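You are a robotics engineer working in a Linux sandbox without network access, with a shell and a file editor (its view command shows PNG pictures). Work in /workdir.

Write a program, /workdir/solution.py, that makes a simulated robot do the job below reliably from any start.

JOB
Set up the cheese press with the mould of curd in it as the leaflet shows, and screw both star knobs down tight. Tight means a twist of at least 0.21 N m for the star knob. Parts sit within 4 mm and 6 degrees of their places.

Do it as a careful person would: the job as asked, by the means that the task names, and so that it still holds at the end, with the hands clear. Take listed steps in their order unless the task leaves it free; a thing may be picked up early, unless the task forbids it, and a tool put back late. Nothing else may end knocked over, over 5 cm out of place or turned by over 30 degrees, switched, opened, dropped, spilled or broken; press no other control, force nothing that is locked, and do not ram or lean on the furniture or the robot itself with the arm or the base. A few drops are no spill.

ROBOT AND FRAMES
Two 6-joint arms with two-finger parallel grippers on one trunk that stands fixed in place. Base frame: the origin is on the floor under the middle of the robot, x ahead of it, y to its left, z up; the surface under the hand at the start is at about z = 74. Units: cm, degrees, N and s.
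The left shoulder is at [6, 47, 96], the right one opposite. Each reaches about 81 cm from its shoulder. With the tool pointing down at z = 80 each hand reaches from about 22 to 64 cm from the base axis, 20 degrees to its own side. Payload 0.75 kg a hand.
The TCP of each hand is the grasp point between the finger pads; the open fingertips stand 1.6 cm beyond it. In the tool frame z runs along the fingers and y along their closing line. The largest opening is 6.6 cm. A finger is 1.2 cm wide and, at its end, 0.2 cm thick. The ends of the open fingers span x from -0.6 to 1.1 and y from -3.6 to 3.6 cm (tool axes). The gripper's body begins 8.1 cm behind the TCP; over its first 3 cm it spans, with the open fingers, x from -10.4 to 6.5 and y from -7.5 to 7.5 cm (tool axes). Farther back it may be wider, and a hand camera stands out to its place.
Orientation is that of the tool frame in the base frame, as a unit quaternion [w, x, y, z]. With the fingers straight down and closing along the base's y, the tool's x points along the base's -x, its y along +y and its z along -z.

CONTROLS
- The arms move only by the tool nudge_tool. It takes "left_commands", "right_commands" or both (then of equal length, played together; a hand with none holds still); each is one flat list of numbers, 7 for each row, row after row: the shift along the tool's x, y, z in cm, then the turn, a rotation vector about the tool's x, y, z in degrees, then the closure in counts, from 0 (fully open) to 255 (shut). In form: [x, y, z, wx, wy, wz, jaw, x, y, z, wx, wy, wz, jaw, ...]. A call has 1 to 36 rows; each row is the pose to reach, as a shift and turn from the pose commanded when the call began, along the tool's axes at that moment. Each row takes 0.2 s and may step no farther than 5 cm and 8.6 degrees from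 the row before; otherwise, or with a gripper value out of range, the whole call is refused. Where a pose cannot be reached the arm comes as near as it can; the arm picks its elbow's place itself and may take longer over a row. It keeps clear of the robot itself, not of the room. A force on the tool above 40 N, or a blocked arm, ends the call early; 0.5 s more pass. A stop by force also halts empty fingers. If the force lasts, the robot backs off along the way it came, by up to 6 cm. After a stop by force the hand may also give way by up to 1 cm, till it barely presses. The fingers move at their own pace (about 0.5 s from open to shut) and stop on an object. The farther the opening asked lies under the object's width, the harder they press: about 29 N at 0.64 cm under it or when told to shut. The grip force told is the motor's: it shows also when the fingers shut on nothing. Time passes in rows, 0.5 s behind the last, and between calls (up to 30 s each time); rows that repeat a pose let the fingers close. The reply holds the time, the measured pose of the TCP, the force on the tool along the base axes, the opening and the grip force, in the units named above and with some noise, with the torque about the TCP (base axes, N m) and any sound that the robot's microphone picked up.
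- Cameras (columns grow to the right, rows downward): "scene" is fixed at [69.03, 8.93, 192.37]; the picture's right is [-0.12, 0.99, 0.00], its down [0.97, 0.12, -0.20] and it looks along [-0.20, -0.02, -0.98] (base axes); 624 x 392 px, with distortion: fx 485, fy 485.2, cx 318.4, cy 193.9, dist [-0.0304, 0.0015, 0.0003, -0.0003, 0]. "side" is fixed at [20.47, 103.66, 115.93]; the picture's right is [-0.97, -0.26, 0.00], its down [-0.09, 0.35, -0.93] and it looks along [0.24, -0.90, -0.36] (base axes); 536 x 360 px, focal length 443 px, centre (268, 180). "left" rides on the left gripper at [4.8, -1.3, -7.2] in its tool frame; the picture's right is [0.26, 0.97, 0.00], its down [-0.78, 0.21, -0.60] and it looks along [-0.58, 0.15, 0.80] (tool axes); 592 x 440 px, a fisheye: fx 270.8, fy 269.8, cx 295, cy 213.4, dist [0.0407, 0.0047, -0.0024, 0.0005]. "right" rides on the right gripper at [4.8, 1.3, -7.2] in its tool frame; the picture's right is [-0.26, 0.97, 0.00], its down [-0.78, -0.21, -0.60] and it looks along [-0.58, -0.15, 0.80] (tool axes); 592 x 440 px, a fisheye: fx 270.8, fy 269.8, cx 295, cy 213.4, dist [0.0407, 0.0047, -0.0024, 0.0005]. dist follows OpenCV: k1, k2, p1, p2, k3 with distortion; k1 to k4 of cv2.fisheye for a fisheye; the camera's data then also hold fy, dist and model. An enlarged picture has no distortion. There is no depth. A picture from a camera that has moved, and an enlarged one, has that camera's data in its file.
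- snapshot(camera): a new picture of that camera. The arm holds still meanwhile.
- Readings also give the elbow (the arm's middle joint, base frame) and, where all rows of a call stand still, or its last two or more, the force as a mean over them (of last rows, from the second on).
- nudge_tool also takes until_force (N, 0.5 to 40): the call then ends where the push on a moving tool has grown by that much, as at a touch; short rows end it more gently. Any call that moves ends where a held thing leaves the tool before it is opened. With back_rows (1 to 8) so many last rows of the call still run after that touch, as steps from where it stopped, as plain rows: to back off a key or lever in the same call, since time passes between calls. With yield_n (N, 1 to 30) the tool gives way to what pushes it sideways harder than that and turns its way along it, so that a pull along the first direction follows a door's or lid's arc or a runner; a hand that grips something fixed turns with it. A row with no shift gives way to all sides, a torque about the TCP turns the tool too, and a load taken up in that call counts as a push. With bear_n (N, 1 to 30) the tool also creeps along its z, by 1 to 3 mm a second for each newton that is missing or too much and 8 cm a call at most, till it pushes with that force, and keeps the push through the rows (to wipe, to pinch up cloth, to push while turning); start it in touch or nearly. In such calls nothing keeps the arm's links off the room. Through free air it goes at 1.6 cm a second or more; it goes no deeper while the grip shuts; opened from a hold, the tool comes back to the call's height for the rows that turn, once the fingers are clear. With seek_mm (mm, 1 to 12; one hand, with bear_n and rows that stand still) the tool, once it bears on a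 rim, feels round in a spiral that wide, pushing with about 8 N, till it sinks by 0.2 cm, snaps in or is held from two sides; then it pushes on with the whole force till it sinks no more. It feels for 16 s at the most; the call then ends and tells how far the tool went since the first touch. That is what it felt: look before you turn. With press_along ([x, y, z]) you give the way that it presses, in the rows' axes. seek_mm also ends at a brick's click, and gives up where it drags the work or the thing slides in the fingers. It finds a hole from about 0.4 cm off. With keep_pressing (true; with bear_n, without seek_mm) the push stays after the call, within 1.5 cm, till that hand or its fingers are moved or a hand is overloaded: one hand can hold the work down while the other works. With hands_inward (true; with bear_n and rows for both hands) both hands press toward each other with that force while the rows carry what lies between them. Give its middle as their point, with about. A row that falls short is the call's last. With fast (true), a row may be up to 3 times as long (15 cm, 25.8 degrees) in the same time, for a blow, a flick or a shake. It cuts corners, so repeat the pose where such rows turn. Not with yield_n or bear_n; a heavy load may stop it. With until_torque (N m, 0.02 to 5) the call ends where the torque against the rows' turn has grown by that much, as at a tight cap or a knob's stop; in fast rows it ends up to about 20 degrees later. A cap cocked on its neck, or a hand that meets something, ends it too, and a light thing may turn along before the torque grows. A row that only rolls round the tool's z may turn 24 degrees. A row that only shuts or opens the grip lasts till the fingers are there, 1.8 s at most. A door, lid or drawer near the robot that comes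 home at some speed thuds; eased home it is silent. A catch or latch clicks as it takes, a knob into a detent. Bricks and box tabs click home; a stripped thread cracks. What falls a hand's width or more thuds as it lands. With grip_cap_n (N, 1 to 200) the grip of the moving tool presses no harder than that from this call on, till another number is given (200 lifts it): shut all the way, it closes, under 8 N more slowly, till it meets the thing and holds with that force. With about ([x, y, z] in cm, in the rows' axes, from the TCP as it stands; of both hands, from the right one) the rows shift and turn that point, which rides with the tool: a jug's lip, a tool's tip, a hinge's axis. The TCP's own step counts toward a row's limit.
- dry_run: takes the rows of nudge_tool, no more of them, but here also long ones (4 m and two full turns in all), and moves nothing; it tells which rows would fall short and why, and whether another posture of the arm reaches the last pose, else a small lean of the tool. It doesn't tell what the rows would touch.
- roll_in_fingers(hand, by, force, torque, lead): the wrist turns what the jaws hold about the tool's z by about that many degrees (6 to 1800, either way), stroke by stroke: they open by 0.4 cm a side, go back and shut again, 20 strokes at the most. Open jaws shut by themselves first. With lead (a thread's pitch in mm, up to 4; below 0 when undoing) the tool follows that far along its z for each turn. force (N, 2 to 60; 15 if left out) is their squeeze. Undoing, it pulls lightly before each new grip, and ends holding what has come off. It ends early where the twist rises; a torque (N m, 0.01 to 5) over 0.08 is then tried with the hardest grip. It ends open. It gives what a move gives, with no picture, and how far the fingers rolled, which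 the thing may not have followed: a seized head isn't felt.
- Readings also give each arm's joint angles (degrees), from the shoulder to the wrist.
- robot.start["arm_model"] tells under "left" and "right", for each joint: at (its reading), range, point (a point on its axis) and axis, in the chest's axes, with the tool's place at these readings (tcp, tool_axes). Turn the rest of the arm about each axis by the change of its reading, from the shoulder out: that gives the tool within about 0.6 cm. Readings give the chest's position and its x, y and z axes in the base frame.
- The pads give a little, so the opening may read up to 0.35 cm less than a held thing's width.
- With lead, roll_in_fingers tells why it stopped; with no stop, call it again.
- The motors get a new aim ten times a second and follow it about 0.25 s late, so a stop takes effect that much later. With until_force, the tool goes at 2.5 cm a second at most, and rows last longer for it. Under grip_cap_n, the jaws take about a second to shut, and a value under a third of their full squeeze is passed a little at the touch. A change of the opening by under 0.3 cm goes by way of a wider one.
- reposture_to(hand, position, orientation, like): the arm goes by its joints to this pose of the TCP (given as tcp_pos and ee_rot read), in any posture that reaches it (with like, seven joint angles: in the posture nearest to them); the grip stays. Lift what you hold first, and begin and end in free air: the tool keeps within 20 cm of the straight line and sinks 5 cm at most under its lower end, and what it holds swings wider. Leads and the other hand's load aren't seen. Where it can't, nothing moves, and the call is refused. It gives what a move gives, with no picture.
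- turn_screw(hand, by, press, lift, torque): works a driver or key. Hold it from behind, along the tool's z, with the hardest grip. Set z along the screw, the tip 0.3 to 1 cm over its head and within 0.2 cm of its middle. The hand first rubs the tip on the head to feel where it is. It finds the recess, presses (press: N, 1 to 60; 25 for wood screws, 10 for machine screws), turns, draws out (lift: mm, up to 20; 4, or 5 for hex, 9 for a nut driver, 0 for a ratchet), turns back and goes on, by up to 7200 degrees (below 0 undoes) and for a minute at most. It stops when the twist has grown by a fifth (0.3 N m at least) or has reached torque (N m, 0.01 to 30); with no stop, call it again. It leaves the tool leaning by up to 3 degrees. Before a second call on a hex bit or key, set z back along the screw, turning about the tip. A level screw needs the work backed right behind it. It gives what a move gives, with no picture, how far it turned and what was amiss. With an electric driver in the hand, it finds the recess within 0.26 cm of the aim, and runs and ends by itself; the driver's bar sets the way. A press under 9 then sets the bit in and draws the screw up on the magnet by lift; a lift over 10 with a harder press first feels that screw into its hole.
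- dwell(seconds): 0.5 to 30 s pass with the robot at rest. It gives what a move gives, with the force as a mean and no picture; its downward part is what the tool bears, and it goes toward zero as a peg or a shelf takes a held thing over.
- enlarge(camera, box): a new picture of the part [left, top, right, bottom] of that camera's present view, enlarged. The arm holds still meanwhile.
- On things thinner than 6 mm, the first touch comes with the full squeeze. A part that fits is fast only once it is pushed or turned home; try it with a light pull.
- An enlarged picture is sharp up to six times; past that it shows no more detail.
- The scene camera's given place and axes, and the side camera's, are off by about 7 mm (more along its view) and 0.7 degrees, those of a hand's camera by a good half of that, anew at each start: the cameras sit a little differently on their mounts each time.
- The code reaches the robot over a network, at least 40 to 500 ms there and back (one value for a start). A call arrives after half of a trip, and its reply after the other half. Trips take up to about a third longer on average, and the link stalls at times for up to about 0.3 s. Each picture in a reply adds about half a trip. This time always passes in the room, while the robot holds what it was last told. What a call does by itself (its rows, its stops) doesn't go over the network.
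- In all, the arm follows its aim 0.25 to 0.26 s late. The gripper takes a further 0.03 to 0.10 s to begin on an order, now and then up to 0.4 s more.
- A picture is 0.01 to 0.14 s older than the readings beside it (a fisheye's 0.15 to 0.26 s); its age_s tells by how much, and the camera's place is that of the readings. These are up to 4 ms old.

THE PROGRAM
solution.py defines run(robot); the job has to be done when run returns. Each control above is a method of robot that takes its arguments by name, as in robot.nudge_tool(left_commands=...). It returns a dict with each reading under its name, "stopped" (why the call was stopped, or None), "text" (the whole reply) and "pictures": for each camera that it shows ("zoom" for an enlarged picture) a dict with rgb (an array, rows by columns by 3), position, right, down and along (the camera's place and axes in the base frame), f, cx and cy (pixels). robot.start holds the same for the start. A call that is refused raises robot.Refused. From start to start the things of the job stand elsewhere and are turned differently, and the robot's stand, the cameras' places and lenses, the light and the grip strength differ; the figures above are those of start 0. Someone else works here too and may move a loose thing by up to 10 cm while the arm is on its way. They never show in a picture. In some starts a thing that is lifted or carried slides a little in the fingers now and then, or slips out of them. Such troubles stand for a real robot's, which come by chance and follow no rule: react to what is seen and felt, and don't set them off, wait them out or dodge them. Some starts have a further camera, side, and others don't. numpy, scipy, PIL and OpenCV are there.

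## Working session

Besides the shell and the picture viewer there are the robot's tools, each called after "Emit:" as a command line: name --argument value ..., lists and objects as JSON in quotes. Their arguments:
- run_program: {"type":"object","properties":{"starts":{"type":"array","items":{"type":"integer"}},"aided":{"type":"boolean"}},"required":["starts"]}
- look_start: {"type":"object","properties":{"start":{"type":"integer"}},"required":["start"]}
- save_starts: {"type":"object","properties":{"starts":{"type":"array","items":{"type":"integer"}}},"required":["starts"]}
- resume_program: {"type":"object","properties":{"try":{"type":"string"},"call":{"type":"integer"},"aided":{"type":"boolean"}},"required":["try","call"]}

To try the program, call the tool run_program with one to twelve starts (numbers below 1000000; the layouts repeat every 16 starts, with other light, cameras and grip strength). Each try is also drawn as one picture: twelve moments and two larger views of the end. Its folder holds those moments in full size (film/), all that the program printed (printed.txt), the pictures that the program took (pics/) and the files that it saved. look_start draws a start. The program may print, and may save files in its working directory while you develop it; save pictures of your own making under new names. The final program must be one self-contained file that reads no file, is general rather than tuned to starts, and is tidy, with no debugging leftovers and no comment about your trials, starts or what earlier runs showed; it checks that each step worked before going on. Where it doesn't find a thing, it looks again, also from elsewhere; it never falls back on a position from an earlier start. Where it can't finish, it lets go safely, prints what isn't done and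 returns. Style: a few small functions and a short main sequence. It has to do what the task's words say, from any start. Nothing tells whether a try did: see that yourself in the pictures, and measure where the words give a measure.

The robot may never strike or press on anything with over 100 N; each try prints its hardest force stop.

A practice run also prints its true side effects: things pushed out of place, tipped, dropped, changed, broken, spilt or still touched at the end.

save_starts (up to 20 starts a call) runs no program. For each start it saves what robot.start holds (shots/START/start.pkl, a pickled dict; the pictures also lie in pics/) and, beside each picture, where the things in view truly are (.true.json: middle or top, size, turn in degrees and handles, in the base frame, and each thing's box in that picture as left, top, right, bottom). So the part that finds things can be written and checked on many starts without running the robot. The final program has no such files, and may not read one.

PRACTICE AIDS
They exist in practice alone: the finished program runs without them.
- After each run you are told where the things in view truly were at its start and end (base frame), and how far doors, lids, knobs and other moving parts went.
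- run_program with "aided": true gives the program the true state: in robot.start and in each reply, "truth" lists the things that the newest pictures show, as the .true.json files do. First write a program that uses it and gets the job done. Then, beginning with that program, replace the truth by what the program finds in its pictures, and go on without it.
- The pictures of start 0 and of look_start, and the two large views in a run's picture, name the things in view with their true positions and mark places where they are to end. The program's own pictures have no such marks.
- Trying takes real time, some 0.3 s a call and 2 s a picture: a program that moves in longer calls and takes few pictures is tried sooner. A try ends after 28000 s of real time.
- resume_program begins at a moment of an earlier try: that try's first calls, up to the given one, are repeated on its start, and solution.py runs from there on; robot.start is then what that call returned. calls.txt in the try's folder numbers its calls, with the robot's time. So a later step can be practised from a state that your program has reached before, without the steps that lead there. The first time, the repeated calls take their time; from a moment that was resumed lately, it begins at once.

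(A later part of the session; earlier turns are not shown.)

View /tmp/a.png

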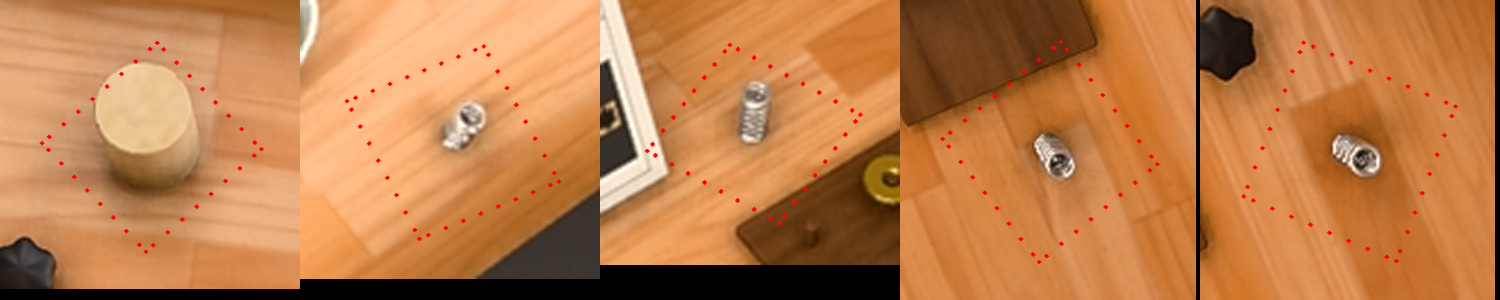

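```bash
cd /workdir && ls && ls src dev && wc -l src/*.py && cat dev/build.py && cat dev/rec.py
```

```text
data
dev
pics
runs
shots
solution.py
src
start0
dev:
an1.py
an2.py
an3.py
an_joint.py
an_tau.py
base0.py
basefit.py
basefit2.py
build.py
cam0.py
ed.py
fits.py
kin.py
lib.py
loc0.py
mont.py
ov2.py
peaks.py
probe.py
rec.py
show.sh
slips.py
st.py
stack.py
standchk.py
t_base.py
t_col.py
t_dims.py
t_find.py
t_find2.py
t_finger.py
t_knob.py
t_look.py
t_miss.py
t_parts.py
t_parts2.py
t_plan.py
t_plan2.py
t_plan3.py
t_reach.py
t_spring.py
t_stand.py
t_x.py
tools.py
tr.py
wall.py
x_a.py
x_b.py
x_c.py
x_d.py
x_e.py
x_survey.py

src:
a_geometry.py
b_shapes.py
c_parts.py
d_vision.py
e_table.py
f_survey.py
g_arm.py
h_room.py
i_plan.py
j_skills.py
k_screw.py
l_main.py
   86 src/a_geometry.py
  103 src/b_shapes.py
  150 src/c_parts.py
  162 src/d_vision.py
  132 src/e_table.py
  126 src/f_survey.py
  248 src/g_arm.py
  214 src/h_room.py
  232 src/i_plan.py
  167 src/j_skills.py
   68 src/k_screw.py
   60 src/l_main.py
 1748 total
import glob,sys
src=''.join(open(f).read() for f in sorted(glob.glob('/workdir/src/*.py')))
open('/workdir/dev/lib.py','w').write(src)
if len(sys.argv)>1:
    tail=''.join(open('/workdir/dev/'+a).read() for a in sys.argv[1:] if a!='-')
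    open('/workdir/solution.py','w').write(src.rstrip('\n')+'\n'+('\n\n'+tail if tail else ''))
import pickle, time, traceback
np.set_printoptions(precision=2,suppress=True,linewidth=200)
LOG=[]; OUT=open('log.txt','w'); CALLS=[0]
def note(*a):
    if a[0]=='STEP': return checkpoint(a[2],a[1])
    print('%3d'%CALLS[0],*[round(float(x),2) if isinstance(x,(float,np.floating)) else x for x in a],file=OUT,flush=True)
class Rec:
    def __init__(s,robot): s.r=robot; s.start=robot.start; s.Refused=robot.Refused; s.keep('start',{},robot.start)
    def keep(s,n,k,r):
        d={a:b for a,b in r.items() if a not in('pictures','arm_model')}
        d['pictures']={c:{a:b for a,b in p.items() if a!='rgb'} for c,p in r.get('pictures',{}).items()}
        LOG.append((n,k,d))
    def __getattr__(s,n):
        def f(**k):
            t=time.time(); r=getattr(s.r,n)(**k); CALLS[0]+=1; r['wall']=time.time()-t; s.keep(n,k,r)
            if r.get('stopped'): note('STOPPED',n,r['stopped'])
            for l in r.get('text','').splitlines():
                if 'sound' in l or 'short' in l or 'heard' in l: note('TEXT',l[:200])
            return r
        return f
def spy(owner,name,after):
    f=owner[name] if isinstance(owner,dict) else getattr(owner,name)
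    def g(*a,**k):
        r=f(*a,**k); after(r,*a,**k); return r
    owner.__setitem__(name,g) if isinstance(owner,dict) else setattr(owner,name,g)
SHAPES={id(k.shape):n for n,k in KINDS.items()}; FITS=[]
def _fit(r,s,bodies,spread,frame,views,others=()):
    n=SHAPES.get(id(bodies[0][0]),'fingers')
    if len(views)<6 or n=='base':
        note('  fit',n,'match',s.match,'n',s.count,'moved',between(frame,s.change@frame),'sd',np.sqrt(np.diag(s.covariance)))
        FITS.append((CALLS[0],n,bodies[0][1],s.pose,[v.pose for v in views]))
spy(Fit,'__init__',_fit)
_add=Calibration.add
def add(s,j,T,noise):
    m=between(s.forward(j),T); _add(s,j,T,noise); note('  calib miss',m,'left',between(s.forward(j),T),'noise',noise[[0,3]])
Calibration.add=add
spy(TableMap,'locate',lambda r,s,v,rough: r is None and note('  locate failed',rough))
spy(Arm,'settle',lambda r,s,goal,point=np.eye(4),*a,**k: note('  settled',s.miss(goal,point)))
spy(Arm,'move',lambda r,s,goal,*a,**k: note('  moved',s.miss(goal,s.load.grip if s.load else np.eye(4)),'F',s.reply[s.side+'_contact_force']))
spy(Arm,'open_to',lambda r,s,w: note('  jaw',w,'->',s.width))
spy(Survey,'find',lambda r,s,k,*a: r[0]<1.75 and note('  find',k.name,r[0],r[1] and r[1].pose[:3,3]))
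spy(Room,'search',lambda r,s,*a: note('survey',' '.join('%s(%.1f,%.1f,%.1f,%.0f)'%(t.name.split()[-1][:4],*t.pose[:3,3],heading(t.pose)) for t in s.things)))
spy(globals(),'plan_move',lambda p,*a: note('PLAN',p.thing.name,p.thing.pose[:3,3],p.arm.side,'lean',180-slant(p.grip),'cost',p.cost,'grip',p.grip[:3,3],'to',p.seat.pose[:3,3]))
spy(globals(),'lower',lambda r,arm,seat: note('LOWER',r,(arm.pose@arm.load.grip-seat.pose)[:3,3],'elbow',arm.joints[2],'F',arm.reply[arm.side+'_contact_force'][2]))
spy(globals(),'put',lambda r,room,arm,seat,*a: (note('PUT',sum(t.seated for t in room.things)),tell(seat)))
class Pk(pickle.Pickler):
    def persistent_id(s,o):
        if isinstance(o,Rec): return ('robot',0)
        if isinstance(o,TableMap): return ('map',0)
        if isinstance(o,Kind): return ('kind',o.name)
        if isinstance(o,Shape): return ('shape',SHAPES[id(o)])
        if isinstance(o,type) and globals().get(o.__name__) is o and o.__module__==Room.__module__: return ('class',o.__name__)
def checkpoint(room,tag='',**more):
    room.scene.rgb=None
    for a in room.arms: a.reply={k:v for k,v in a.reply.items() if k!='pictures'}
    Pk(open('state%d.pkl'%CALLS[0],'wb')).dump((room,more)); note('CHECKPOINT',CALLS[0],tag)
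    if not hasattr(room.map,'saved'): room.map.saved=1; np.save('map.npy',np.float16(room.map.grain))
def restore(robot,folder,call):
    m=TableMap.__new__(TableMap); m.grain=np.float32(np.load(f'/workdir/runs/{folder}/map.npy'))
    class U(pickle.Unpickler):
        def persistent_load(s,p): return robot if p[0]=='robot' else m if p[0]=='map' else KINDS[p[1]] if p[0]=='kind' else KINDS[p[1]].shape if p[0]=='shape' else globals()[p[1]]
    CALLS[0]=call; return U(open(f'/workdir/runs/{folder}/state{call}.pkl','rb')).load()[0]
main=run
def run(robot):
    robot=Rec(robot)
    try: main(robot)
    except Exception: note(traceback.format_exc()); print(traceback.format_exc()[-300:])
    finally: pickle.dump((LOG,FITS),open('log.pkl','wb')); note('cpu',time.process_time(),'sim',max(r.get('time',0) for _,_,r in LOG))
def truths(): return next((r['truth'] for _,_,r in LOG[::-1] if 'truth' in r),[])
def tell(seat):
    T=[t for t in truths() if norm(np.subtract(t['centre'],seat.pose[:3,3])*[1,1,.3])<3.5]
    if T: note('TRUTH',[(t['name'].split()[-1],t['centre'],t['yaw'],t['tilt']) for t in T])
```

```bash
cd /workdir && python3 dev/build.py rec.py && cat src/a_geometry.py src/b_shapes.py src/c_parts.py
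```

```text
"""Sets up the cheese press as its leaflet shows and screws both star knobs tight.

Lengths are in cm and angles in degrees. A pose is a 4 x 4 matrix in the frame of a map of
the table's wood grain, which also tells the hand cameras where they truly are.
"""
import itertools
from collections import Counter
from contextlib import suppress
from functools import cached_property, lru_cache

import cv2
import numpy as np
from numpy.linalg import inv, norm
from scipy.optimize import least_squares
from scipy.spatial.transform import Rotation

cv2.setNumThreads(1)
TABLE = 74.0
RANDOM = np.random.default_rng(0)


class Trouble(Exception):
    """A step did not work out."""


# ---------------------------------------------------------------- poses

def pose(place=(0, 0, 0), axes=np.eye(3)):
    place, axes = np.asarray(place, float), np.asarray(axes, float)
    T = np.zeros(np.broadcast_shapes(place.shape[:-1], axes.shape[:-2]) + (4, 4))
    T[..., :3, :3], T[..., :3, 3], T[..., 3, 3] = axes, place, 1
    return T


def shift(x=0, y=0, z=0):
    return pose(np.stack(np.broadcast_arrays(x, y, z), -1))


def turn(axis, angle):
    i, j = {"x": (1, 2), "y": (2, 0), "z": (0, 1)}[axis]
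    angle = np.radians(angle)
    T = np.tile(np.eye(4), np.shape(angle) + (1, 1))
    T[..., i, i] = T[..., j, j] = np.cos(angle)
    T[..., j, i], T[..., i, j] = np.sin(angle), -np.sin(angle)
    return T


def motion(step):
    """The pose for a shift and a rotation vector, six numbers in all."""
    step = np.asarray(step, float)
    return pose(step[..., :3], Rotation.from_rotvec(step[..., 3:], degrees=True).as_matrix())


def as_step(T):
    return np.concatenate([T[..., :3, 3], Rotation.from_matrix(T[..., :3, :3]).as_rotvec(degrees=True)], -1)


def between(A, B):
    """The step from pose A to pose B, along the axes of A."""
    return as_step(inv(A) @ B)


def carry(T, points):
    return points @ np.swapaxes(T[..., :3, :3], -1, -2) + (T[:3, 3] if T.ndim == 2 else T[:, None, :3, 3])


def heading(T):
    return np.degrees(np.arctan2(T[1, 0] - T[0, 1], T[0, 0] + T[1, 1]))


def slant(T):
    return np.degrees(np.arccos(np.clip(T[2, 2], -1, 1)))


def upright(T):
    return pose(T[:3, 3]) @ turn("z", heading(T))


def unit(v):
    return v / np.maximum(norm(v, axis=-1, keepdims=True), 1e-9)


def wrap(angle, period=360):
    return (angle + period / 2) % period - period / 2


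# ---------------------------------------------------------------- shapes

class Shape:
    """Solids, which hide and obstruct, and the edges that a camera sees of them."""

    def __init__(self, spacing=0.5, detail=0.015):
        self.spacing, self.detail = spacing, detail
        self.solids = np.zeros((0, 13), np.float32)
        self.edges = np.zeros((0, 7))
        self.points = np.zeros((0, 3))

    def wire(self, path, radius=0.0, seen=True):
        """An edge along a path, or both outlines of a round bar along it."""
        path = np.asarray(path, float)
        way = np.r_[0, np.cumsum(norm(np.diff(path, axis=0), axis=1))]
        count = max(2, int(way[-1] / self.spacing))
        at = (np.arange(count) + 0.5) / count * way[-1]
        along = lambda s: np.stack([np.interp(s, way, column) for column in path.T], -1)
        radii = np.interp(at, way, np.broadcast_to(radius, way.shape))
        samples = np.c_[along(at), unit(along(at + 0.02) - along(at - 0.02)), radii]
        self.points = np.r_[self.points, samples[:, :3]]
        if seen:
            self.edges = np.r_[self.edges, samples, samples[radii > 0] * [1, 1, 1, 1, 1, 1, -1]]
        return self

    def outline(self, x, y, z, a, b, r, seen=True):
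        """A level rectangle with half sides a and b and corners of radius r."""
        angle = np.radians(np.arange(4)[:, None] * 90 + np.linspace(0.01, 89.99, 13)).ravel()
        c, s = np.cos(angle), np.sin(angle)
        path = np.c_[x + np.sign(c) * (a - r) + r * c, y + np.sign(s) * (b - r) + r * s, z + 0 * c]
        return self.wire(np.r_[path, path[:1]], seen=seen)

    def taper(self, low, high, wall=0.0, seen="low high side"):
        """The solid between two outlines; with a wall it is hollow."""
        self.solids = np.r_[self.solids, np.float32([[*low, *high, wall]])]
        self.outline(*low, seen="low" in seen).outline(*high, seen="high" in seen)
        if wall:
            self.outline(*high[:3], *np.maximum(np.array(high[3:]) - wall, 0), seen="high" in seen)
        corners = {tuple((x + i * (a - r), y + j * (b - r), z) for x, y, z, a, b, r in (low, high))
                   for i in (-1, 1) for j in (-1, 1)}
        for corner in sorted(corners):
            self.wire(corner, (low[5], high[5]), seen="side" in seen)
        return self

    def box(self, a, b, z0, z1, r=0.0, at=(0, 0), **more):
        return self.taper((*at, z0, a, b, r), (*at, z1, a, b, r), **more)

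    def round(self, r, z0, z1, top=None, at=(0, 0), **more):
        return self.taper((*at, z0, r, r, r), (*at, z1, *[top or r] * 3), **more)

    def ring(self, r, z, at=(0, 0)):
        return self.outline(*at, z, r, r, r)

    @cached_property
    def middle(self):
        return (self.points.max(0) + self.points.min(0)) / 2

    @cached_property
    def half(self):
        return np.ptp(self.points, axis=0) / 2 + 0.2

    @cached_property
    def probes(self):
        """The outermost points, thinned out."""
        points = self.points[np.argsort(-norm(self.points - self.middle, axis=1))]
        return points[np.unique(points // 0.9, axis=0, return_index=True)[1]]

    def distance(self, points, within):
        """The distance of points from the solids, where it is less than `within`."""
        result = np.full(len(points), within, np.float32)
        near = np.all(abs(points - self.middle) < self.half + within, 1)
        px, py, pz = np.float32(points[near].T[:, :, None])
        low, high, wall = self.solids.T[:6, None], self.solids.T[6:12, None], self.solids[:, 12]
        x, y, _, a, b, r = low + np.clip((pz - low[2]) / (high[2] - low[2]), 0, 1) * (high - low)
        corner = lambda u, v: np.hypot(np.maximum(u, 0), np.maximum(v, 0)) + np.minimum(np.maximum(u, v), 0)
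        side = corner(abs(px - x) - a + r, abs(py - y) - b + r) - r
        side = np.where(wall > 0, abs(side + wall / 2) - wall / 2, side)
        result[near] = corner(side, np.maximum(low[2] - pz, pz - high[2])).min(1, initial=within)
        return result


def clearance(shape, poses, other, place, within):
    """The gaps between a shape at some poses and another shape, where they are less than `within`."""
    relative, gaps = inv(place) @ poses, np.full(len(poses), float(within))
    near = np.all(abs(carry(relative, shape.middle[None])[:, 0] - other.middle) < other.half + norm(shape.half) + within, 1)
    if near.any():
        for a, b, T in ((shape, other, relative[near]), (other, shape, inv(relative[near]))):
            found = b.distance(carry(T, a.probes).reshape(-1, 3), within).reshape(len(T), -1)
            gaps[near] = np.minimum(gaps[near], found.min(1))
    return gaps


def in_sight(points, eye, solids):
    """Which points no solid hides from the eye; solids are given as shape, pose and margin."""
    steps = np.minimum(0.9 * 1.09 ** np.arange(40) - 0.85, norm(eye - points, axis=1)[:, None] - 3.5)
    trace = points[:, None] + steps[..., None] * unit(eye - points)[:, None]
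    free = np.ones(len(points), bool)
    for shape, place, margin in solids:
        gaps = shape.distance(carry(inv(place), trace[free].reshape(-1, 3)), margin + 0.1)
        free[free] = gaps.reshape(-1, 40).min(1) > margin
    return free


# ---------------------------------------------------------------- the parts; x is the long side, z = 0 the foot

PLATE_TOP, ROD_TOP, ROD_SPAN = 2.95, 22.5, 10.0
SIDES = (-1, 1)


def base_shape():
    shape = Shape(0.4).box(12.97, 7.97, 0.4, PLATE_TOP, 0.2)
    for k in SIDES:
        at = (k * ROD_SPAN, 0)
        shape.round(0.89, PLATE_TOP, 3.4, at=at, seen="high side").round(0.37, 3.4, ROD_TOP - 0.1, at=at, seen="side")
        shape.round(0.37, ROD_TOP - 0.1, ROD_TOP, 0.31, at=at, seen="high")
        for at in ((4 * k, 5.95), (4 * k, -5.95), (7.45 * k, 0)):
            shape.round(0.4, PLATE_TOP, 3.6, at=at, seen="side").round(0.4, 3.6, 4.15, 0.12, at=at, seen="side high")
    return shape


def grid_shape():
    shape = Shape(0.4).box(6.55, 5.05, 0, 0.7)
    for k in SIDES:
        shape.box(0.22, 1.5, 0.7, 4.18, at=(5.88 * k, 0), seen="high side")
        for at in ((3.25 * k, 3.25), (3.25 * k, -3.25)):
            shape.round(0.4, 0.7, 1.4, at=at, seen="side").round(0.4, 1.4, 2.1, 0.1, at=at, seen="")
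    for k in range(-4, 5, 2):
        shape.outline(1.1 * k, 0, 0.7, 0.195, 4.0, 0)
    return shape


def knob_shape():
    shape = Shape(0.12).round(0.9, 0, 1.1, seen="low side").round(1.44, 1.1, 2.1, seen="")
    angle = np.radians(np.arange(0, 361, 5))
    rim = (1.6 + 0.142 * np.cos(6 * angle))[:, None] * np.c_[np.cos(angle), np.sin(angle)]
    for z in (1.1, 2.1):
        shape.wire(np.c_[rim, 0 * angle + z])
    for lobe in rim[:-1:12]:
        shape.round(0.45, 1.1, 2.1, at=lobe * (1 - 0.45 / 1.742), seen="")
    return shape


def spring_shape():
    shape = Shape(0.15, detail=0.035).round(0.75, 0.15, 3.1, wall=0.18, seen="side")
    angle = np.radians(np.arange(0, 361, 10))
    for z in (0.2, 3.07):
        shape.wire(np.c_[0.655 * np.cos(angle), 0.655 * np.sin(angle), 0 * angle + z], 0.095)
    return shape


def board_shape():
    shape = Shape(0.4).box(5.5, 8, 0, 0.8)
    for k in SIDES:
        shape.round(0.9, 0.8, 1.8, at=(2.5 * k, -0.5), seen="side")
        shape.round(0.36, 0.8, 2.4, at=(2.5 * k, -5.5), seen="side high")
    return shape


@lru_cache(maxsize=64)
def finger_shape(width):
    """The two fingers in the tool's frame, without their roots."""
    shape = Shape(0.25)
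    for k in SIDES:
        shape.taper((-0.13, k * (width / 2 + 1.56), -3.5, 1.89, 1.0, 0), (0.35, k * (width / 2 + 0.05), 1.6, 0.5, 0.05, 0),
                    seen="high side")
    return shape


@lru_cache(maxsize=64)
def palm_shape(width, side):
    """The roots of the fingers, the rail, the cameras and the wrist."""
    shape = Shape(1.0).box(2.4, 7.5, -11.1, -8.1).box(3.2, 3.2, -HAND - 2, -11.1, 1.5)
    for k in SIDES:
        shape.taper((0.1, k * (width / 2 + 1.9), -5.0, 2.6, 1.15, 0), (-0.1, k * (width / 2 + 1.56), -3.4, 1.95, 1.0, 0))
        shape.box(2.7, 1.15, -8.1, -5.0, 0.3, (0.15, k * (width / 2 + 1.9)))
    return shape.box(1.4, 1.3, -10.0, -7.1, at=(5.2, -1.4 if side == "left" else 1.4)).box(2.6, 2.3, -14, -8.1, at=(-7.9, 0))


HAND = 19.97
FOREARM_SHAPE = Shape(1.5).box(17, 3.2, -3.2, 3.2, 1.0, (15, 0))
BASE, GRID, KNOB, SPRING, BOARD = base_shape(), grid_shape(), knob_shape(), spring_shape(), board_shape()
PAN = Shape(0.4).box(6.96, 5.48, 0, 2.37, 0.6, wall=0.24, seen="low high").box(6.8, 5.3, 0, 0.25, 0.6, seen="")
MOULD = Shape(0.3).round(4.1, 0, 7.2, wall=0.32).round(3.75, 0, 5.1, seen="")
FOLLOWER = Shape(0.25).round(3.6, 0, 0.69).round(1.05, 0.69, 3.8, seen="high side").round(1.05, 3.8, 4, 0.92, seen="high")
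BLOCK = Shape(0.25).round(2.4, 0, 5.55)
BAR = Shape(0.3).box(12, 2.01, 0, 1.97).ring(0.48, 1.97, (ROD_SPAN, 0)).ring(0.48, 1.97, (-ROD_SPAN, 0))
WASHER = Shape(0.12).round(1.405, 0, 0.4).ring(0.57, 0.4)
LEAFLET = Shape(1.0).taper((9.6, 0, 0, 9.6, 21, 0), (13.6, 0, 26.5, 0.2, 21, 0), seen="low side")
STAND = Shape(2.0).box(8.6, 61, 0, 10, at=(8.6, 0))
SPINS = np.arange(0, 360, 15)


class Kind:
    """A kind of thing: its shape, its looks from above, and the ways to hold it.

    `period` is the turn after which it looks the same, 0 if it is round. `colour` is that of
    its `face` (half sides, corner radius, height) against the table.
    """

    def __init__(self, name, shape, period, colour, face, *ways):
        self.name, self.shape, self.period, self.colour, self.face = name, shape, period, colour, face
        self.holds = np.array(sum(ways, []), float)
        self.radius = norm(shape.half[:2]) if period > 60 else shape.half[0]


def holds(places, thick, beyond=0.8, effort=0):
    """Places for the pads (x, y, z, heading), where the thing is so thick and the fingertips reach so far beyond."""
    return [(*place, thick, beyond, effort) for place in places]


def all_round(height, spins=SPINS):
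    return [(0, 0, height, spin) for spin in spins]


def along(xs, ys, height):
    return [(x, y, height, spin) for x in xs for y in ys for spin in (0, 180)]


def across(xs, ys, height):
    return [(x, y, height, spin) for x in xs for y in ys for spin in (90, 270)]


KINDS = {kind.name: kind for kind in (
    Kind("base", BASE, 180, (-0.36, -0.34, 0.42), (13, 8, 0.2, PLATE_TOP)),
    Kind("stand", STAND, 360, (-1.2, -0.3, 0.4), (8.6, 61, 0, 10)),
    Kind("leaflet", LEAFLET, 360, (0.35, -0.33, 0.42), (7, 21, 0, 6.2)),
    Kind("peg board", BOARD, 360, (-0.72, 0.02, -0.08), (5.5, 8, 0, 0.8)),
    Kind("draining grid", GRID, 180, (-0.42, -0.82, 0.77), (6.55, 5.05, 0, 0.7),
         holds(across([-5.88, 5.88], [0], 3.1), 0.5, 1.0), holds(across([-5.88, 5.88], [-0.7, 0.7], 3.2), 0.5, 0.7, 12),
         holds(along([-5.88, 5.88], [0], 3.3), 3.0, 0.8, 30)),
    Kind("follower", FOLLOWER, 0, (-0.44, -0.98, 0.85), (3.6, 3.6, 3.6, 0.7), holds(all_round(3.0), 2.2)),
    Kind("whey pan", PAN, 180, (0.25, -0.29, 0.3), (7, 5.5, 0.6, 2.0),
         holds(along([-3, 0, 3], [-5.36, 5.36], 1.75) + across([-6.85, 6.85], [-2.5, 0, 2.5], 1.75), 0.3)),
    Kind("cross bar", BAR, 180, (0.23, -0.2, 0.14), (12, 2, 0, 2), holds(along(range(-6, 7, 2), [0], 1.3), 4.0, 0.7)),
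    Kind("mould", MOULD, 0, (0.08, -0.34, 0.25), (4.1, 4.1, 4.1, 4.2),
         holds([(3.95 * np.cos(np.radians(a)), 3.95 * np.sin(np.radians(a)), 6.55, a + 90 * k) for a in SPINS for k in SIDES], 0.3)),
    Kind("pressing block", BLOCK, 0, (0.28, -0.21, 0.19), (2.4, 2.4, 2.4, 4.2),
         holds(all_round(4.2), 4.8, 1.0), holds(all_round(4.9), 4.8, 0.4, 15)),
    Kind("star knob", KNOB, 60, (-1.08, -0.23, 0.35), (1.5, 1.5, 1.5, 2.1), holds(all_round(1.6, range(0, 360, 60)), 3.1, 0.6)),
    Kind("washer", WASHER, 0, (-0.45, -0.09, -0.8), (1.4, 1.4, 1.4, 0.5),
         holds(all_round(0.2), 2.8, 0.5), holds(all_round(0.15), 2.8, 0.0, 10)),
    Kind("spring", SPRING, 0, (0.0, -0.27, 0.35), (0.8, 0.8, 0.8, 1.7),
         holds(all_round(2.2), 1.6), holds(all_round(2.6), 1.6, 0.6, 15)))}


class Thing:
    """One thing in the room. It is `seated` once it has its place in the press; `entry` is how deep it is in its guides."""

    def __init__(self, kind, place):
        self.kind, self.name, self.shape, self.pose = kind, kind.name, kind.shape, place
        self.seated, self.entry = kind.name == "base", 0.0
```

```bash
cd /workdir && cat src/d_vision.py src/e_table.py src/f_survey.py
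```

```text
# ---------------------------------------------------------------- pictures

def blur(image, sigma):
    return cv2.GaussianBlur(image, (0, 0), sigma)


class View:
    """A picture, with the lens and the pose of its camera; the pose is corrected `like` that of another."""

    def __init__(self, picture, like=None):
        self.rgb = np.ascontiguousarray(picture["rgb"][..., :3])
        axes = np.array([picture["right"], picture["down"], picture["along"]]).T
        self.told = pose(picture["position"], Rotation.from_matrix(axes).as_matrix())
        self.pose = like.pose @ inv(like.told) @ self.told if like else self.told
        self.focal = np.array([picture["f"], picture.get("fy", picture["f"])])
        self.centre = np.array([picture["cx"], picture["cy"]])
        self.fisheye = picture.get("model") == "fisheye"
        self.dist = picture.get("dist", [0] * 5)
        self.size = np.array(self.rgb.shape[1::-1])

    def project(self, points):
        X, k = (points - self.pose[:3, 3]) @ self.pose[:3, :3], self.dist
        if self.fisheye:
            r = np.hypot(X[..., :1], X[..., 1:2])
            t = np.arctan2(r, X[..., 2:])
            xy = X[..., :2] * t * np.polyval([*k[3::-1], 1], np.minimum(t * t, 2.5)) / np.maximum(r, 1e-9)
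        else:
            xy = X[..., :2] / np.maximum(X[..., 2:], 1e-3)
            r2 = (xy * xy).sum(-1, keepdims=True)
            skew = np.array([k[3], k[2]])
            xy = xy * (np.polyval([k[4], k[1], k[0], 1], np.minimum(r2, 2)) + 2 * (xy @ skew)[..., None]) + r2 * skew
        return xy * self.focal + self.centre

    def shows(self, pixels, border=3):
        inside = np.all((pixels > border) & (pixels < self.size - 1 - border), -1)
        return inside & (norm(pixels - self.centre, axis=-1) < 1.15 * self.focal[0]) if self.fisheye else inside

    def frame(self, points, border=4):
        """The box of the picture that holds these points."""
        pixels = self.project(points)
        box = np.r_[pixels.min(0) - border, pixels.max(0) + border]
        return np.clip(box, 0, np.tile(self.size, 2)).astype(int).tolist()


def sample(image, pixels):
    flat = np.float32(pixels).reshape(len(pixels), -1, 2)
    return cv2.remap(image, flat, None, cv2.INTER_LINEAR, borderMode=cv2.BORDER_REPLICATE).reshape(
        pixels.shape[:-1] + image.shape[2:])


# ---------------------------------------------------------------- fitting shapes to pictures

def visible_edges(bodies, view, others, most=450):
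    """Points and directions of the edges of placed shapes that a view shows."""
    eye = view.pose[:3, 3]
    points = np.concatenate([carry(T, shape.edges[:, :3]) for shape, T in bodies])
    tangents = np.concatenate([shape.edges[:, 3:6] @ T[:3, :3].T for shape, T in bodies])
    points += np.concatenate([shape.edges[:, 6:] for shape, _ in bodies]) * unit(np.cross(tangents, points - eye))
    keep = view.shows(view.project(points)) & (norm(np.cross(tangents, unit(points - eye)), axis=1) > 0.15)
    nearness = keep / norm(points - eye, axis=1) ** 2
    keep &= np.arange(len(keep)) * 0.618 % 1 * nearness.sum() < 1.5 * most * nearness
    keep[keep] = in_sight(points[keep], eye, [*others, *[(shape, T, -0.03) for shape, T in bodies]])
    return points[keep], tangents[keep]


def edge_profiles(view, points, tangents, moves, span, detail):
    """How strongly the picture shows each edge when moved across itself, step by step.

    Also gives the steps by which each of the moves carries each edge.
    """
    pixels = view.project(points)
    along = unit(view.project(points + 0.01 * tangents) - pixels)
    across = along[:, ::-1] * [1, -1]
    slopes = np.stack([((view.project(carry(M, points)) - pixels) * across).sum(1) for M in moves], 1) * 100
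    depth = norm(points - view.pose[:3, 3], axis=1) / view.focal[0]
    step = max(0.8, detail / np.median(depth), np.percentile(norm(slopes, axis=1), 85) * span / 20)
    grid = (np.arange(-22, 23)[:, None, None] * across[:, None, None]
            + np.array([-1.5, 0, 1.5])[:, None] * along[:, None, None])
    shrink = min(1.0, 1.5 / step)
    image = np.log(np.float32(view.rgb) + 20)
    image = blur(cv2.resize(image, None, fx=shrink, fy=shrink, interpolation=cv2.INTER_AREA), 0.6 * step * shrink)
    colours = sample(image, (pixels[:, None, None] + step * grid + 0.5) * shrink - 0.5)
    mean = colours.mean(2)
    strength = norm(mean[:, 2:] - mean[:, :-2], axis=-1)
    crosswise = norm(colours[:, 1:-1, 2] - colours[:, 1:-1, 0], axis=-1) / 1.5
    strength = np.maximum(strength - 0.7 * crosswise, 0)
    return strength, slopes / step


def edge_peaks(strength):
    """For each step of a profile the nearest edge, and a score that peaks at clear edges."""
    left, mid, right = strength[:, :-2], strength[:, 1:-1], strength[:, 2:]
    rival = cv2.dilate(np.float32(mid), np.ones((1, 7)))
    weight = np.where((mid >= left) & (mid > right) & (mid > 0.3 * rival), mid ** 2 / (mid ** 2 + 0.07 ** 2), 0)
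    place = np.arange(-20, 21) + np.clip((right - left) / (2 * (2 * mid - left - right) + 1e-6), -0.5, 0.5)
    score = np.zeros_like(mid)
    nearest = np.zeros_like(mid)
    for offset in range(-3, 4):
        there = np.roll(place, offset, 1)
        value = np.roll(weight, offset, 1) * np.exp(-0.5 * ((there - np.arange(-20, 21)) / 1.2) ** 2)
        nearest = np.where(value > score, there, nearest)
        score = np.maximum(score, value)
    return score, nearest


def best_shift(score, slopes, start, span):
    """The move, in units of its spread, that lays most edges on edges of the picture."""
    rows, count = np.arange(len(score)) * 41, slopes.shape[1]
    weight = min(1.0, 150 / len(score))
    tries = RANDOM.normal(size=(1500, count)) * span / 2.5
    tries[0] = 0
    for scale in (0.12, 0.07, 0.04, 0.02, 0):
        steps = np.rint(tries @ slopes.T).astype(int)
        merit = weight * np.where(abs(steps) <= 20, score.ravel()[rows + np.clip(steps, -20, 20) + 20], 0).sum(1)
        best = tries[np.argsort(0.7 * ((tries + start) ** 2).sum(1) - merit)[:12]]
        tries = np.r_[best, np.repeat(best, 30, 0) + RANDOM.normal(size=(360, count)) * span * scale]
    return best[0]


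def settle(score, nearest, slopes, start, move):
    """Refines a move by least squares; also gives each edge's score and the move's covariance."""
    rows = np.arange(len(score))
    for _ in range(6):
        steps = slopes @ move
        index = np.clip(np.rint(steps).astype(int), -20, 20) + 20
        weight = score[rows, index] * min(1.0, 150 / len(score))
        normal = slopes.T @ (slopes * weight[:, None]) + np.eye(len(move))
        move = np.linalg.solve(normal, slopes.T @ (weight * nearest[rows, index]) - start)
    return move, score[rows, index], inv(normal)


class Fit:
    """The motion that lays the edges of some placed shapes on those in the pictures.

    `spread` says how far they may be off, along and about the axes of the pose `frame`, as six
    numbers or as a covariance; `others` lists what may stand in front of them.
    """

    def __init__(self, bodies, spread, frame, views, others=()):
        basis = np.diag(spread)[np.nonzero(spread)] if np.ndim(spread) == 1 else np.linalg.cholesky(spread).T
        moved = lambda units: frame @ motion(units @ basis) @ inv(frame)
        detail, total = max(shape.detail for shape, _ in bodies), np.zeros(len(basis))
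        self.change, self.match, self.count, self.covariance = np.eye(4), 0.0, 0, basis.T @ basis
        for span in (3, 1, 0.33, 0.1):
            placed = [(shape, self.change @ T) for shape, T in bodies]
            moves = moved(total + 0.01 * np.eye(len(basis))) @ inv(self.change)
            seen = [(view, *visible_edges(placed, view, others)) for view in views]
            found = [edge_profiles(*edges, moves, span, detail) for edges in seen if len(edges[1]) > 3]
            if not found:
                self.change, self.match, self.count = np.eye(4), 0.0, 0
                break
            strength, slopes = map(np.concatenate, zip(*found))
            score, nearest = edge_peaks(strength)
            move, scores, covariance = settle(score, nearest, slopes, total, best_shift(score, slopes, total, span))
            total = total + move
            self.change, self.match, self.count = moved(total), scores.mean(), len(scores)
            self.covariance = basis.T @ covariance @ basis
            if np.percentile(norm(slopes, axis=1), 85) * span < 15:
                break
        self.pose = self.change @ bodies[0][1]


# ---------------------------------------------------------------- the table as a map

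def wood(rgb):
    r, g, b = np.moveaxis(blur(np.float32(rgb), 1.0) + 1, -1, 0)
    hue = (g - b) / np.maximum(r - b, 1)
    return (r > 90) & (r - b > 0.17 * r) & (hue > 0.25) & (hue < 0.66)


def grain(rgb, valid):
    """The fine pattern of the wood, freed of light and shade."""
    weight = np.float32(valid)
    mean = lambda image, sigma: blur(image * weight, sigma) / np.maximum(blur(weight, sigma), 1e-3)
    light = np.log(np.float32(rgb[..., 1]) + rgb[..., 2] + 20)
    detail = mean(light, 0.9) - mean(light, 4.5)
    return np.clip(detail / np.sqrt(mean(detail * detail, 9) + 0.004 ** 2), -2, 2) * weight


def from_above(view, image, corner, cells, cell):
    """The image as it lies on the table, on a grid of cells along x and y."""
    x, y = [start + cell * (4 * np.arange(-1, count // 4 + 2) + 1.5) for start, count in zip(corner, cells)]
    pixels = np.float32(view.project(np.stack(np.broadcast_arrays(x[:, None], y, TABLE), -1)))
    pixels = cv2.resize(pixels, None, fx=4, fy=4)[4:4 + cells[0], 4:4 + cells[1]]
    return cv2.remap(image, pixels, None, cv2.INTER_LINEAR)


def mosaic(views, images, corner, cells, cell):
    """Joins images made from the views; each cell comes from the view that has it most central."""
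    result, best = None, np.zeros(cells, np.float32)
    for view, image in zip(views, images):
        inner = cv2.distanceTransform(np.pad(np.ones(view.size[::-1] - 2, np.uint8), 1), cv2.DIST_L1, 3)
        inner = from_above(view, inner, corner, cells, cell)
        result = image * 0 if result is None else result
        result[inner > best] = image[inner > best]
        best = np.maximum(best, inner)
    return result


def grain_from_above(view, corner, cells, cell):
    valid = cv2.erode(np.uint8(wood(view.rgb)) * 255, np.ones((5, 5)), borderValue=0)
    rgb, valid = [from_above(view, image, corner, cells, cell) for image in (view.rgb, valid)]
    return grain(rgb, valid > 250)


def patch_offset(patch, window):
    """Where a patch of grain lies in a window, from its middle, and how sharply."""
    used = np.float32(patch != 0)
    energy = cv2.matchTemplate(window * window, used, cv2.TM_CCORR) + 0.05 * used.sum()
    fit = cv2.matchTemplate(window, patch, cv2.TM_CCORR) / np.sqrt((patch * patch).sum() * energy)
    i, j = np.unravel_index(fit.argmax(), fit.shape)
    if fit[i, j] < 0.45 or min(i, j) == 0 or max(i, j) == len(fit) - 1:
        return None
    q = fit[i - 1:i + 2, j - 1:j + 2]
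    mixed = (q[2, 0] + q[0, 2] - q[0, 0] - q[2, 2]) / 4
    curve = np.array([[2 * q[1, 1] - q[0, 1] - q[2, 1], mixed], [mixed, 2 * q[1, 1] - q[1, 0] - q[1, 2]]])
    values, vectors = np.linalg.eigh(curve)
    if values[0] < 1e-4:
        return None
    fine = np.linalg.solve(curve, np.array([q[2, 1] - q[0, 1], q[1, 2] - q[1, 0]]) / 2)
    sharpness = (vectors * np.sqrt(values * used.mean() * 4 / (1.05 - fit[i, j]))).T
    return np.array([i, j]) - len(fit) // 2 + np.clip(fine, -1.5, 1.5), sharpness


def agreed_motion(A, b, spread):
    """Solves the pairs of equations A x = b that agree; gives x, its covariance and their count."""
    prior = np.diag(1 / np.square(spread))
    AA, Ab = np.einsum("nik,nil->nkl", A, A), np.einsum("nik,ni->nk", A, b)
    picks = RANDOM.integers(0, len(A), (400, 3))
    tries = np.linalg.solve(AA[picks].sum(1) + prior, Ab[picks].sum(1)[..., None])[..., 0]
    misses = ((A @ tries.T - b[..., None]) ** 2).sum(1)
    x = tries[(np.minimum(misses, 4).sum(0) + 0.5 * (tries @ prior * tries).sum(1)).argmin()]
    for _ in range(8):
        misses = ((A @ x - b) ** 2).sum(1)
        weight = 1 / (1 + misses) ** 2
        normal = (AA * weight[:, None, None]).sum(0) + prior
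        x = np.linalg.solve(normal, weight @ Ab)
    return x, inv(normal), (misses < 2).sum()


class TableMap:
    """The wood grain as the scene camera sees it."""
    CORNER, CELLS, CELL = np.array([12.0, -72.0]), (780, 1440), 0.1

    def __init__(self, views):
        grid = self.CORNER, self.CELLS, self.CELL
        self.grain = mosaic(views, (grain_from_above(view, *grid) for view in views), *grid)

    def matches(self, view, size, reach, shrink):
        """Places on the table as the view has them, their offsets on the map and their weights."""
        eye, height = view.pose[:2, 3], view.pose[2, 3] - TABLE
        span = min(20 + 0.7 * height, 40)
        middle = (eye + 0.4 * span * view.pose[:2, 2] - self.CORNER) / self.CELL
        low, high = [np.clip(middle + k * span / self.CELL, 0, self.CELLS).astype(int) for k in (-1, 1)]
        corner = self.CORNER + low * self.CELL
        seen = grain_from_above(view, corner, high - low, self.CELL)
        known = self.grain[low[0]:high[0], low[1]:high[1]]
        if shrink > 1:
            seen, known = [blur(image, 0.6 * shrink)[::shrink, ::shrink] for image in (seen, known)]
        cell = self.CELL * shrink
        n, m = int(size / cell), int(reach / cell)
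        known, found = np.pad(known, m), []
        for i, j in itertools.product(*[range(0, count - n, n * 3 // 4) for count in seen.shape]):
            patch = seen[i:i + n, j:j + n]
            if np.count_nonzero(patch) < 0.4 * n * n:
                continue
            place = corner + (np.array([i, j]) + np.argwhere(patch).mean(0)) * cell
            match = norm(place - eye) < 4.5 * height and patch_offset(patch, known[i:i + n + 2 * m, j:j + n + 2 * m])
            if match:
                found.append((place, match[0] * cell, match[1] / cell))
        return [np.array(column) for column in zip(*found)]

    def locate(self, view, rough):
        """Corrects the pose of a view. Gives its covariance (base axes), or None and no change."""
        first = view.pose
        spread = [1.5] * 3 + [4.5] * 3 if rough else [0.5] * 3 + [1.2] * 3
        for stage in [(8, 5, 2)] * rough + [(7, 1.8, 2), (5, 0.7, 1)] + [(5, 0.4, 1)] * rough:
            found = self.matches(view, *stage)
            if not found or len(found[0]) < 6:
                view.pose = first
                return None
            places, offsets, weights = found
            rays = np.c_[places, np.full(len(places), TABLE)] - view.pose[:3, 3]
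            moves = [np.broadcast_to(axis, rays.shape) for axis in np.eye(3)]
            moves = np.stack(moves + [np.radians(np.cross(axis, rays)) for axis in np.eye(3)], -1)
            slopes = moves[:, :2] - (rays[:, :2] / rays[:, 2:])[..., None] * moves[:, 2:]
            x, covariance, count = agreed_motion(weights @ slopes, (weights @ offsets[..., None])[..., 0], spread)
            view.pose = pose(view.pose[:3, 3]) @ motion(x) @ pose(axes=view.pose[:3, :3])
        if count < 8:
            view.pose = first
            return None
        return covariance


# ---------------------------------------------------------------- finding things

SURE, LIKELY = 1.6, 1.2


def screens(things, margin=0.05):
    return [(thing.shape, thing.pose, margin) for thing in things]


def level_spread(kind, shifted, turned, raised=0.0):
    """How far a thing that stands upright may be off."""
    return [shifted, shifted, raised, 0, 0, turned * {0: 0, 60: 3}.get(kind.period, 1)]


def colours(rgb):
    """Brightness, redness and blueness, as logarithms."""
    light = np.log(blur(np.float32(rgb), 0.8) + 20)
    return np.stack([light.mean(-1), light[..., 0] - light[..., 1], light[..., 2] - light[..., 1]], -1)


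def face_points(kind):
    """Points on the upper face of a kind of thing, and points just around it."""
    a, b, r, height = kind.face
    spacing, rim = (a + b) / 7, 0.5 + 0.04 * a
    on, around = Shape(spacing), Shape(spacing).outline(0, 0, 0, a + rim, b + rim, r + rim)
    for scale in (0.85, 0.55):
        on.outline(0, 0, 0, a * scale, b * scale, r * scale)
    place = shift(3.15, 0, height) @ turn("y", -63) if kind.name == "leaflet" else shift(z=height)
    return carry(place, on.points), carry(place, around.points)


def rest_height(kind, place, things):
    """The height of what lies under a thing."""
    for thing in things:
        x, y = carry(inv(thing.pose), np.r_[place[:2], TABLE])[:2]
        a, b, _, height = thing.kind.face
        if thing.name == "peg board" and kind.name == "washer" and np.hypot(abs(x) - 2.5, y + 0.5) < 1.5:
            return TABLE + 1.8
        if thing.name in ("peg board", "base") and kind.radius < 3 and abs(x) < a - 0.3 and abs(y) < b - 0.3:
            return TABLE + height
    return TABLE


class Survey:
    """The colours on the table, as seen from one place."""
    CORNER, CELLS, CELL = TableMap.CORNER, (390, 720), 0.2

    def __init__(self, views):
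        self.views, self.eye = views, views[0].pose[:3, 3]
        grid = self.CORNER, self.CELLS, self.CELL
        images = (colours(view.rgb) for view in views)
        images = (image - np.median(image[wood(view.rgb)], 0) for view, image in zip(views, images))
        self.colours = mosaic(views, (from_above(view, image, *grid) for view, image in zip(views, images)), *grid)

    def cells(self, points):
        """The columns and rows of the cells that show these points."""
        rays = points - self.eye
        return ((rays[..., :2] * (TABLE - self.eye[2]) / rays[..., 2:] + self.eye[:2] - self.CORNER) / self.CELL)[..., ::-1]

    def covered(self, things):
        """The cells that known things cover, and those that they cover with a face for others to stand on."""
        masks = np.zeros((2, *self.CELLS), np.uint8)
        for thing in things:
            for n, (x, y, z0, a, b, r, x1, y1, z1, a1, b1, r1, _) in enumerate(thing.shape.solids):
                points = Shape(0.5).outline(x, y, z0, a, b, r).outline(x1, y1, z1, a1, b1, r1).points
                hull = cv2.convexHull(np.int32(np.rint(self.cells(carry(thing.pose, points)))))
                cv2.fillConvexPoly(masks[int(thing.name == "peg board" or thing.name == "base" and n == 0)], hull, 1)
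        return cv2.dilate(masks[0], np.ones((5, 5))), masks[1]

    def likeness(self, colour, tolerance):
        return np.float32(np.exp(-0.25 * (((self.colours - colour) / tolerance) ** 2).sum(-1)))

    def scores(self, kind, places, headings, likeness, ground):
        """How well the kind's face covers its colour, with ground around it, at these places and headings."""
        on, around = [self.cells(carry(turn("z", headings), points) + places[:, None, None]) for points in face_points(kind)]
        score = sample(likeness, on).mean(-1) - 0.6 * sample(likeness, around).mean(-1)
        return score if kind.name == "leaflet" else score * np.minimum(0.4 + sample(ground, around).mean(-1), 1)

    def guesses(self, kind, things):
        """Poses at which the colours suggest such a thing, the likeliest first, with their scores."""
        hidden, support = self.covered(things)
        table = self.likeness((-0.08, 0, -0.03), (0.19, 0.08, 0.08))
        likeness = self.likeness(kind.colour, np.array([0.28, 0.06, 0.08]) + abs(np.array(kind.colour)) * [0.1, 0.18, 0.2])
        likeness = np.maximum(likeness - table, 0) * ((hidden == 0) & ((support == 0) | (kind.radius < 3)))
        ground = np.maximum(table, hidden | support)
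        size = min(kind.face[:2])
        stride = int(np.clip(size, 1, 5))
        cells = np.argwhere(blur(likeness, size * 2)[::stride, ::stride] > 0.2) * stride
        middle = face_points(kind)[0].mean(0)
        share = 1 - middle[2] / (self.eye[2] - TABLE)
        places = self.eye[:2] + (self.CORNER + cells * self.CELL - self.eye[:2]) * share - middle[:2]
        places = np.c_[places, np.full(len(places), TABLE)][(places[:, 0] > 17) & (abs(places[:, 1]) < 68)]
        headings = np.arange(-24, 25, 4) if kind.name == "leaflet" else np.arange(0, 180 if kind.period > 60 else 1, 6)
        if not len(places):
            return
        scores = np.concatenate([self.scores(kind, part, headings, likeness, ground)
                                 for part in np.array_split(places, len(places) // 200 + 1)])
        while scores.max() > 0.15:
            i, j = np.unravel_index(scores.argmax(), scores.shape)
            score, place = scores[i, j], places[i].copy()
            scores[norm(places - place, axis=1) < size + 1] = 0
            lift = rest_height(kind, place, things) - TABLE
            place += lift * (self.eye - place) / (self.eye - place)[2]
            yield pose(place) @ turn("z", headings[j]), score

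    def find(self, kind, things):
        """The likeliest thing of a kind that is not among the known things, as its merit and the thing."""
        best = 0.0, None
        spread = level_spread(kind, 0.4 + 0.08 * kind.shape.half[2], 3)
        spins = {60: (0, 20, 40), 360: (0, 180) if kind.name == "peg board" else (0,)}.get(kind.period, (0,))
        for guess, score in itertools.islice(self.guesses(kind, things), 10 if kind.radius < 3 else 4):
            if best[0] > score + 1.7:
                break
            for spin in spins:
                fit = Fit([(kind.shape, guess @ turn("z", spin))], spread, guess, self.views, screens(things))
                merit = score + 2 * fit.match * min(1, fit.count / 100)
                best = (merit, Thing(kind, fit.pose)) if merit > best[0] else best
        return best


def likeliest(surveys, kind, things, least):
    """The best find of these surveys if it has so much merit, else None."""
    merit, thing = max((survey.find(kind, things) for survey in surveys), key=lambda find: find[0])
    return thing if merit > least else None
```

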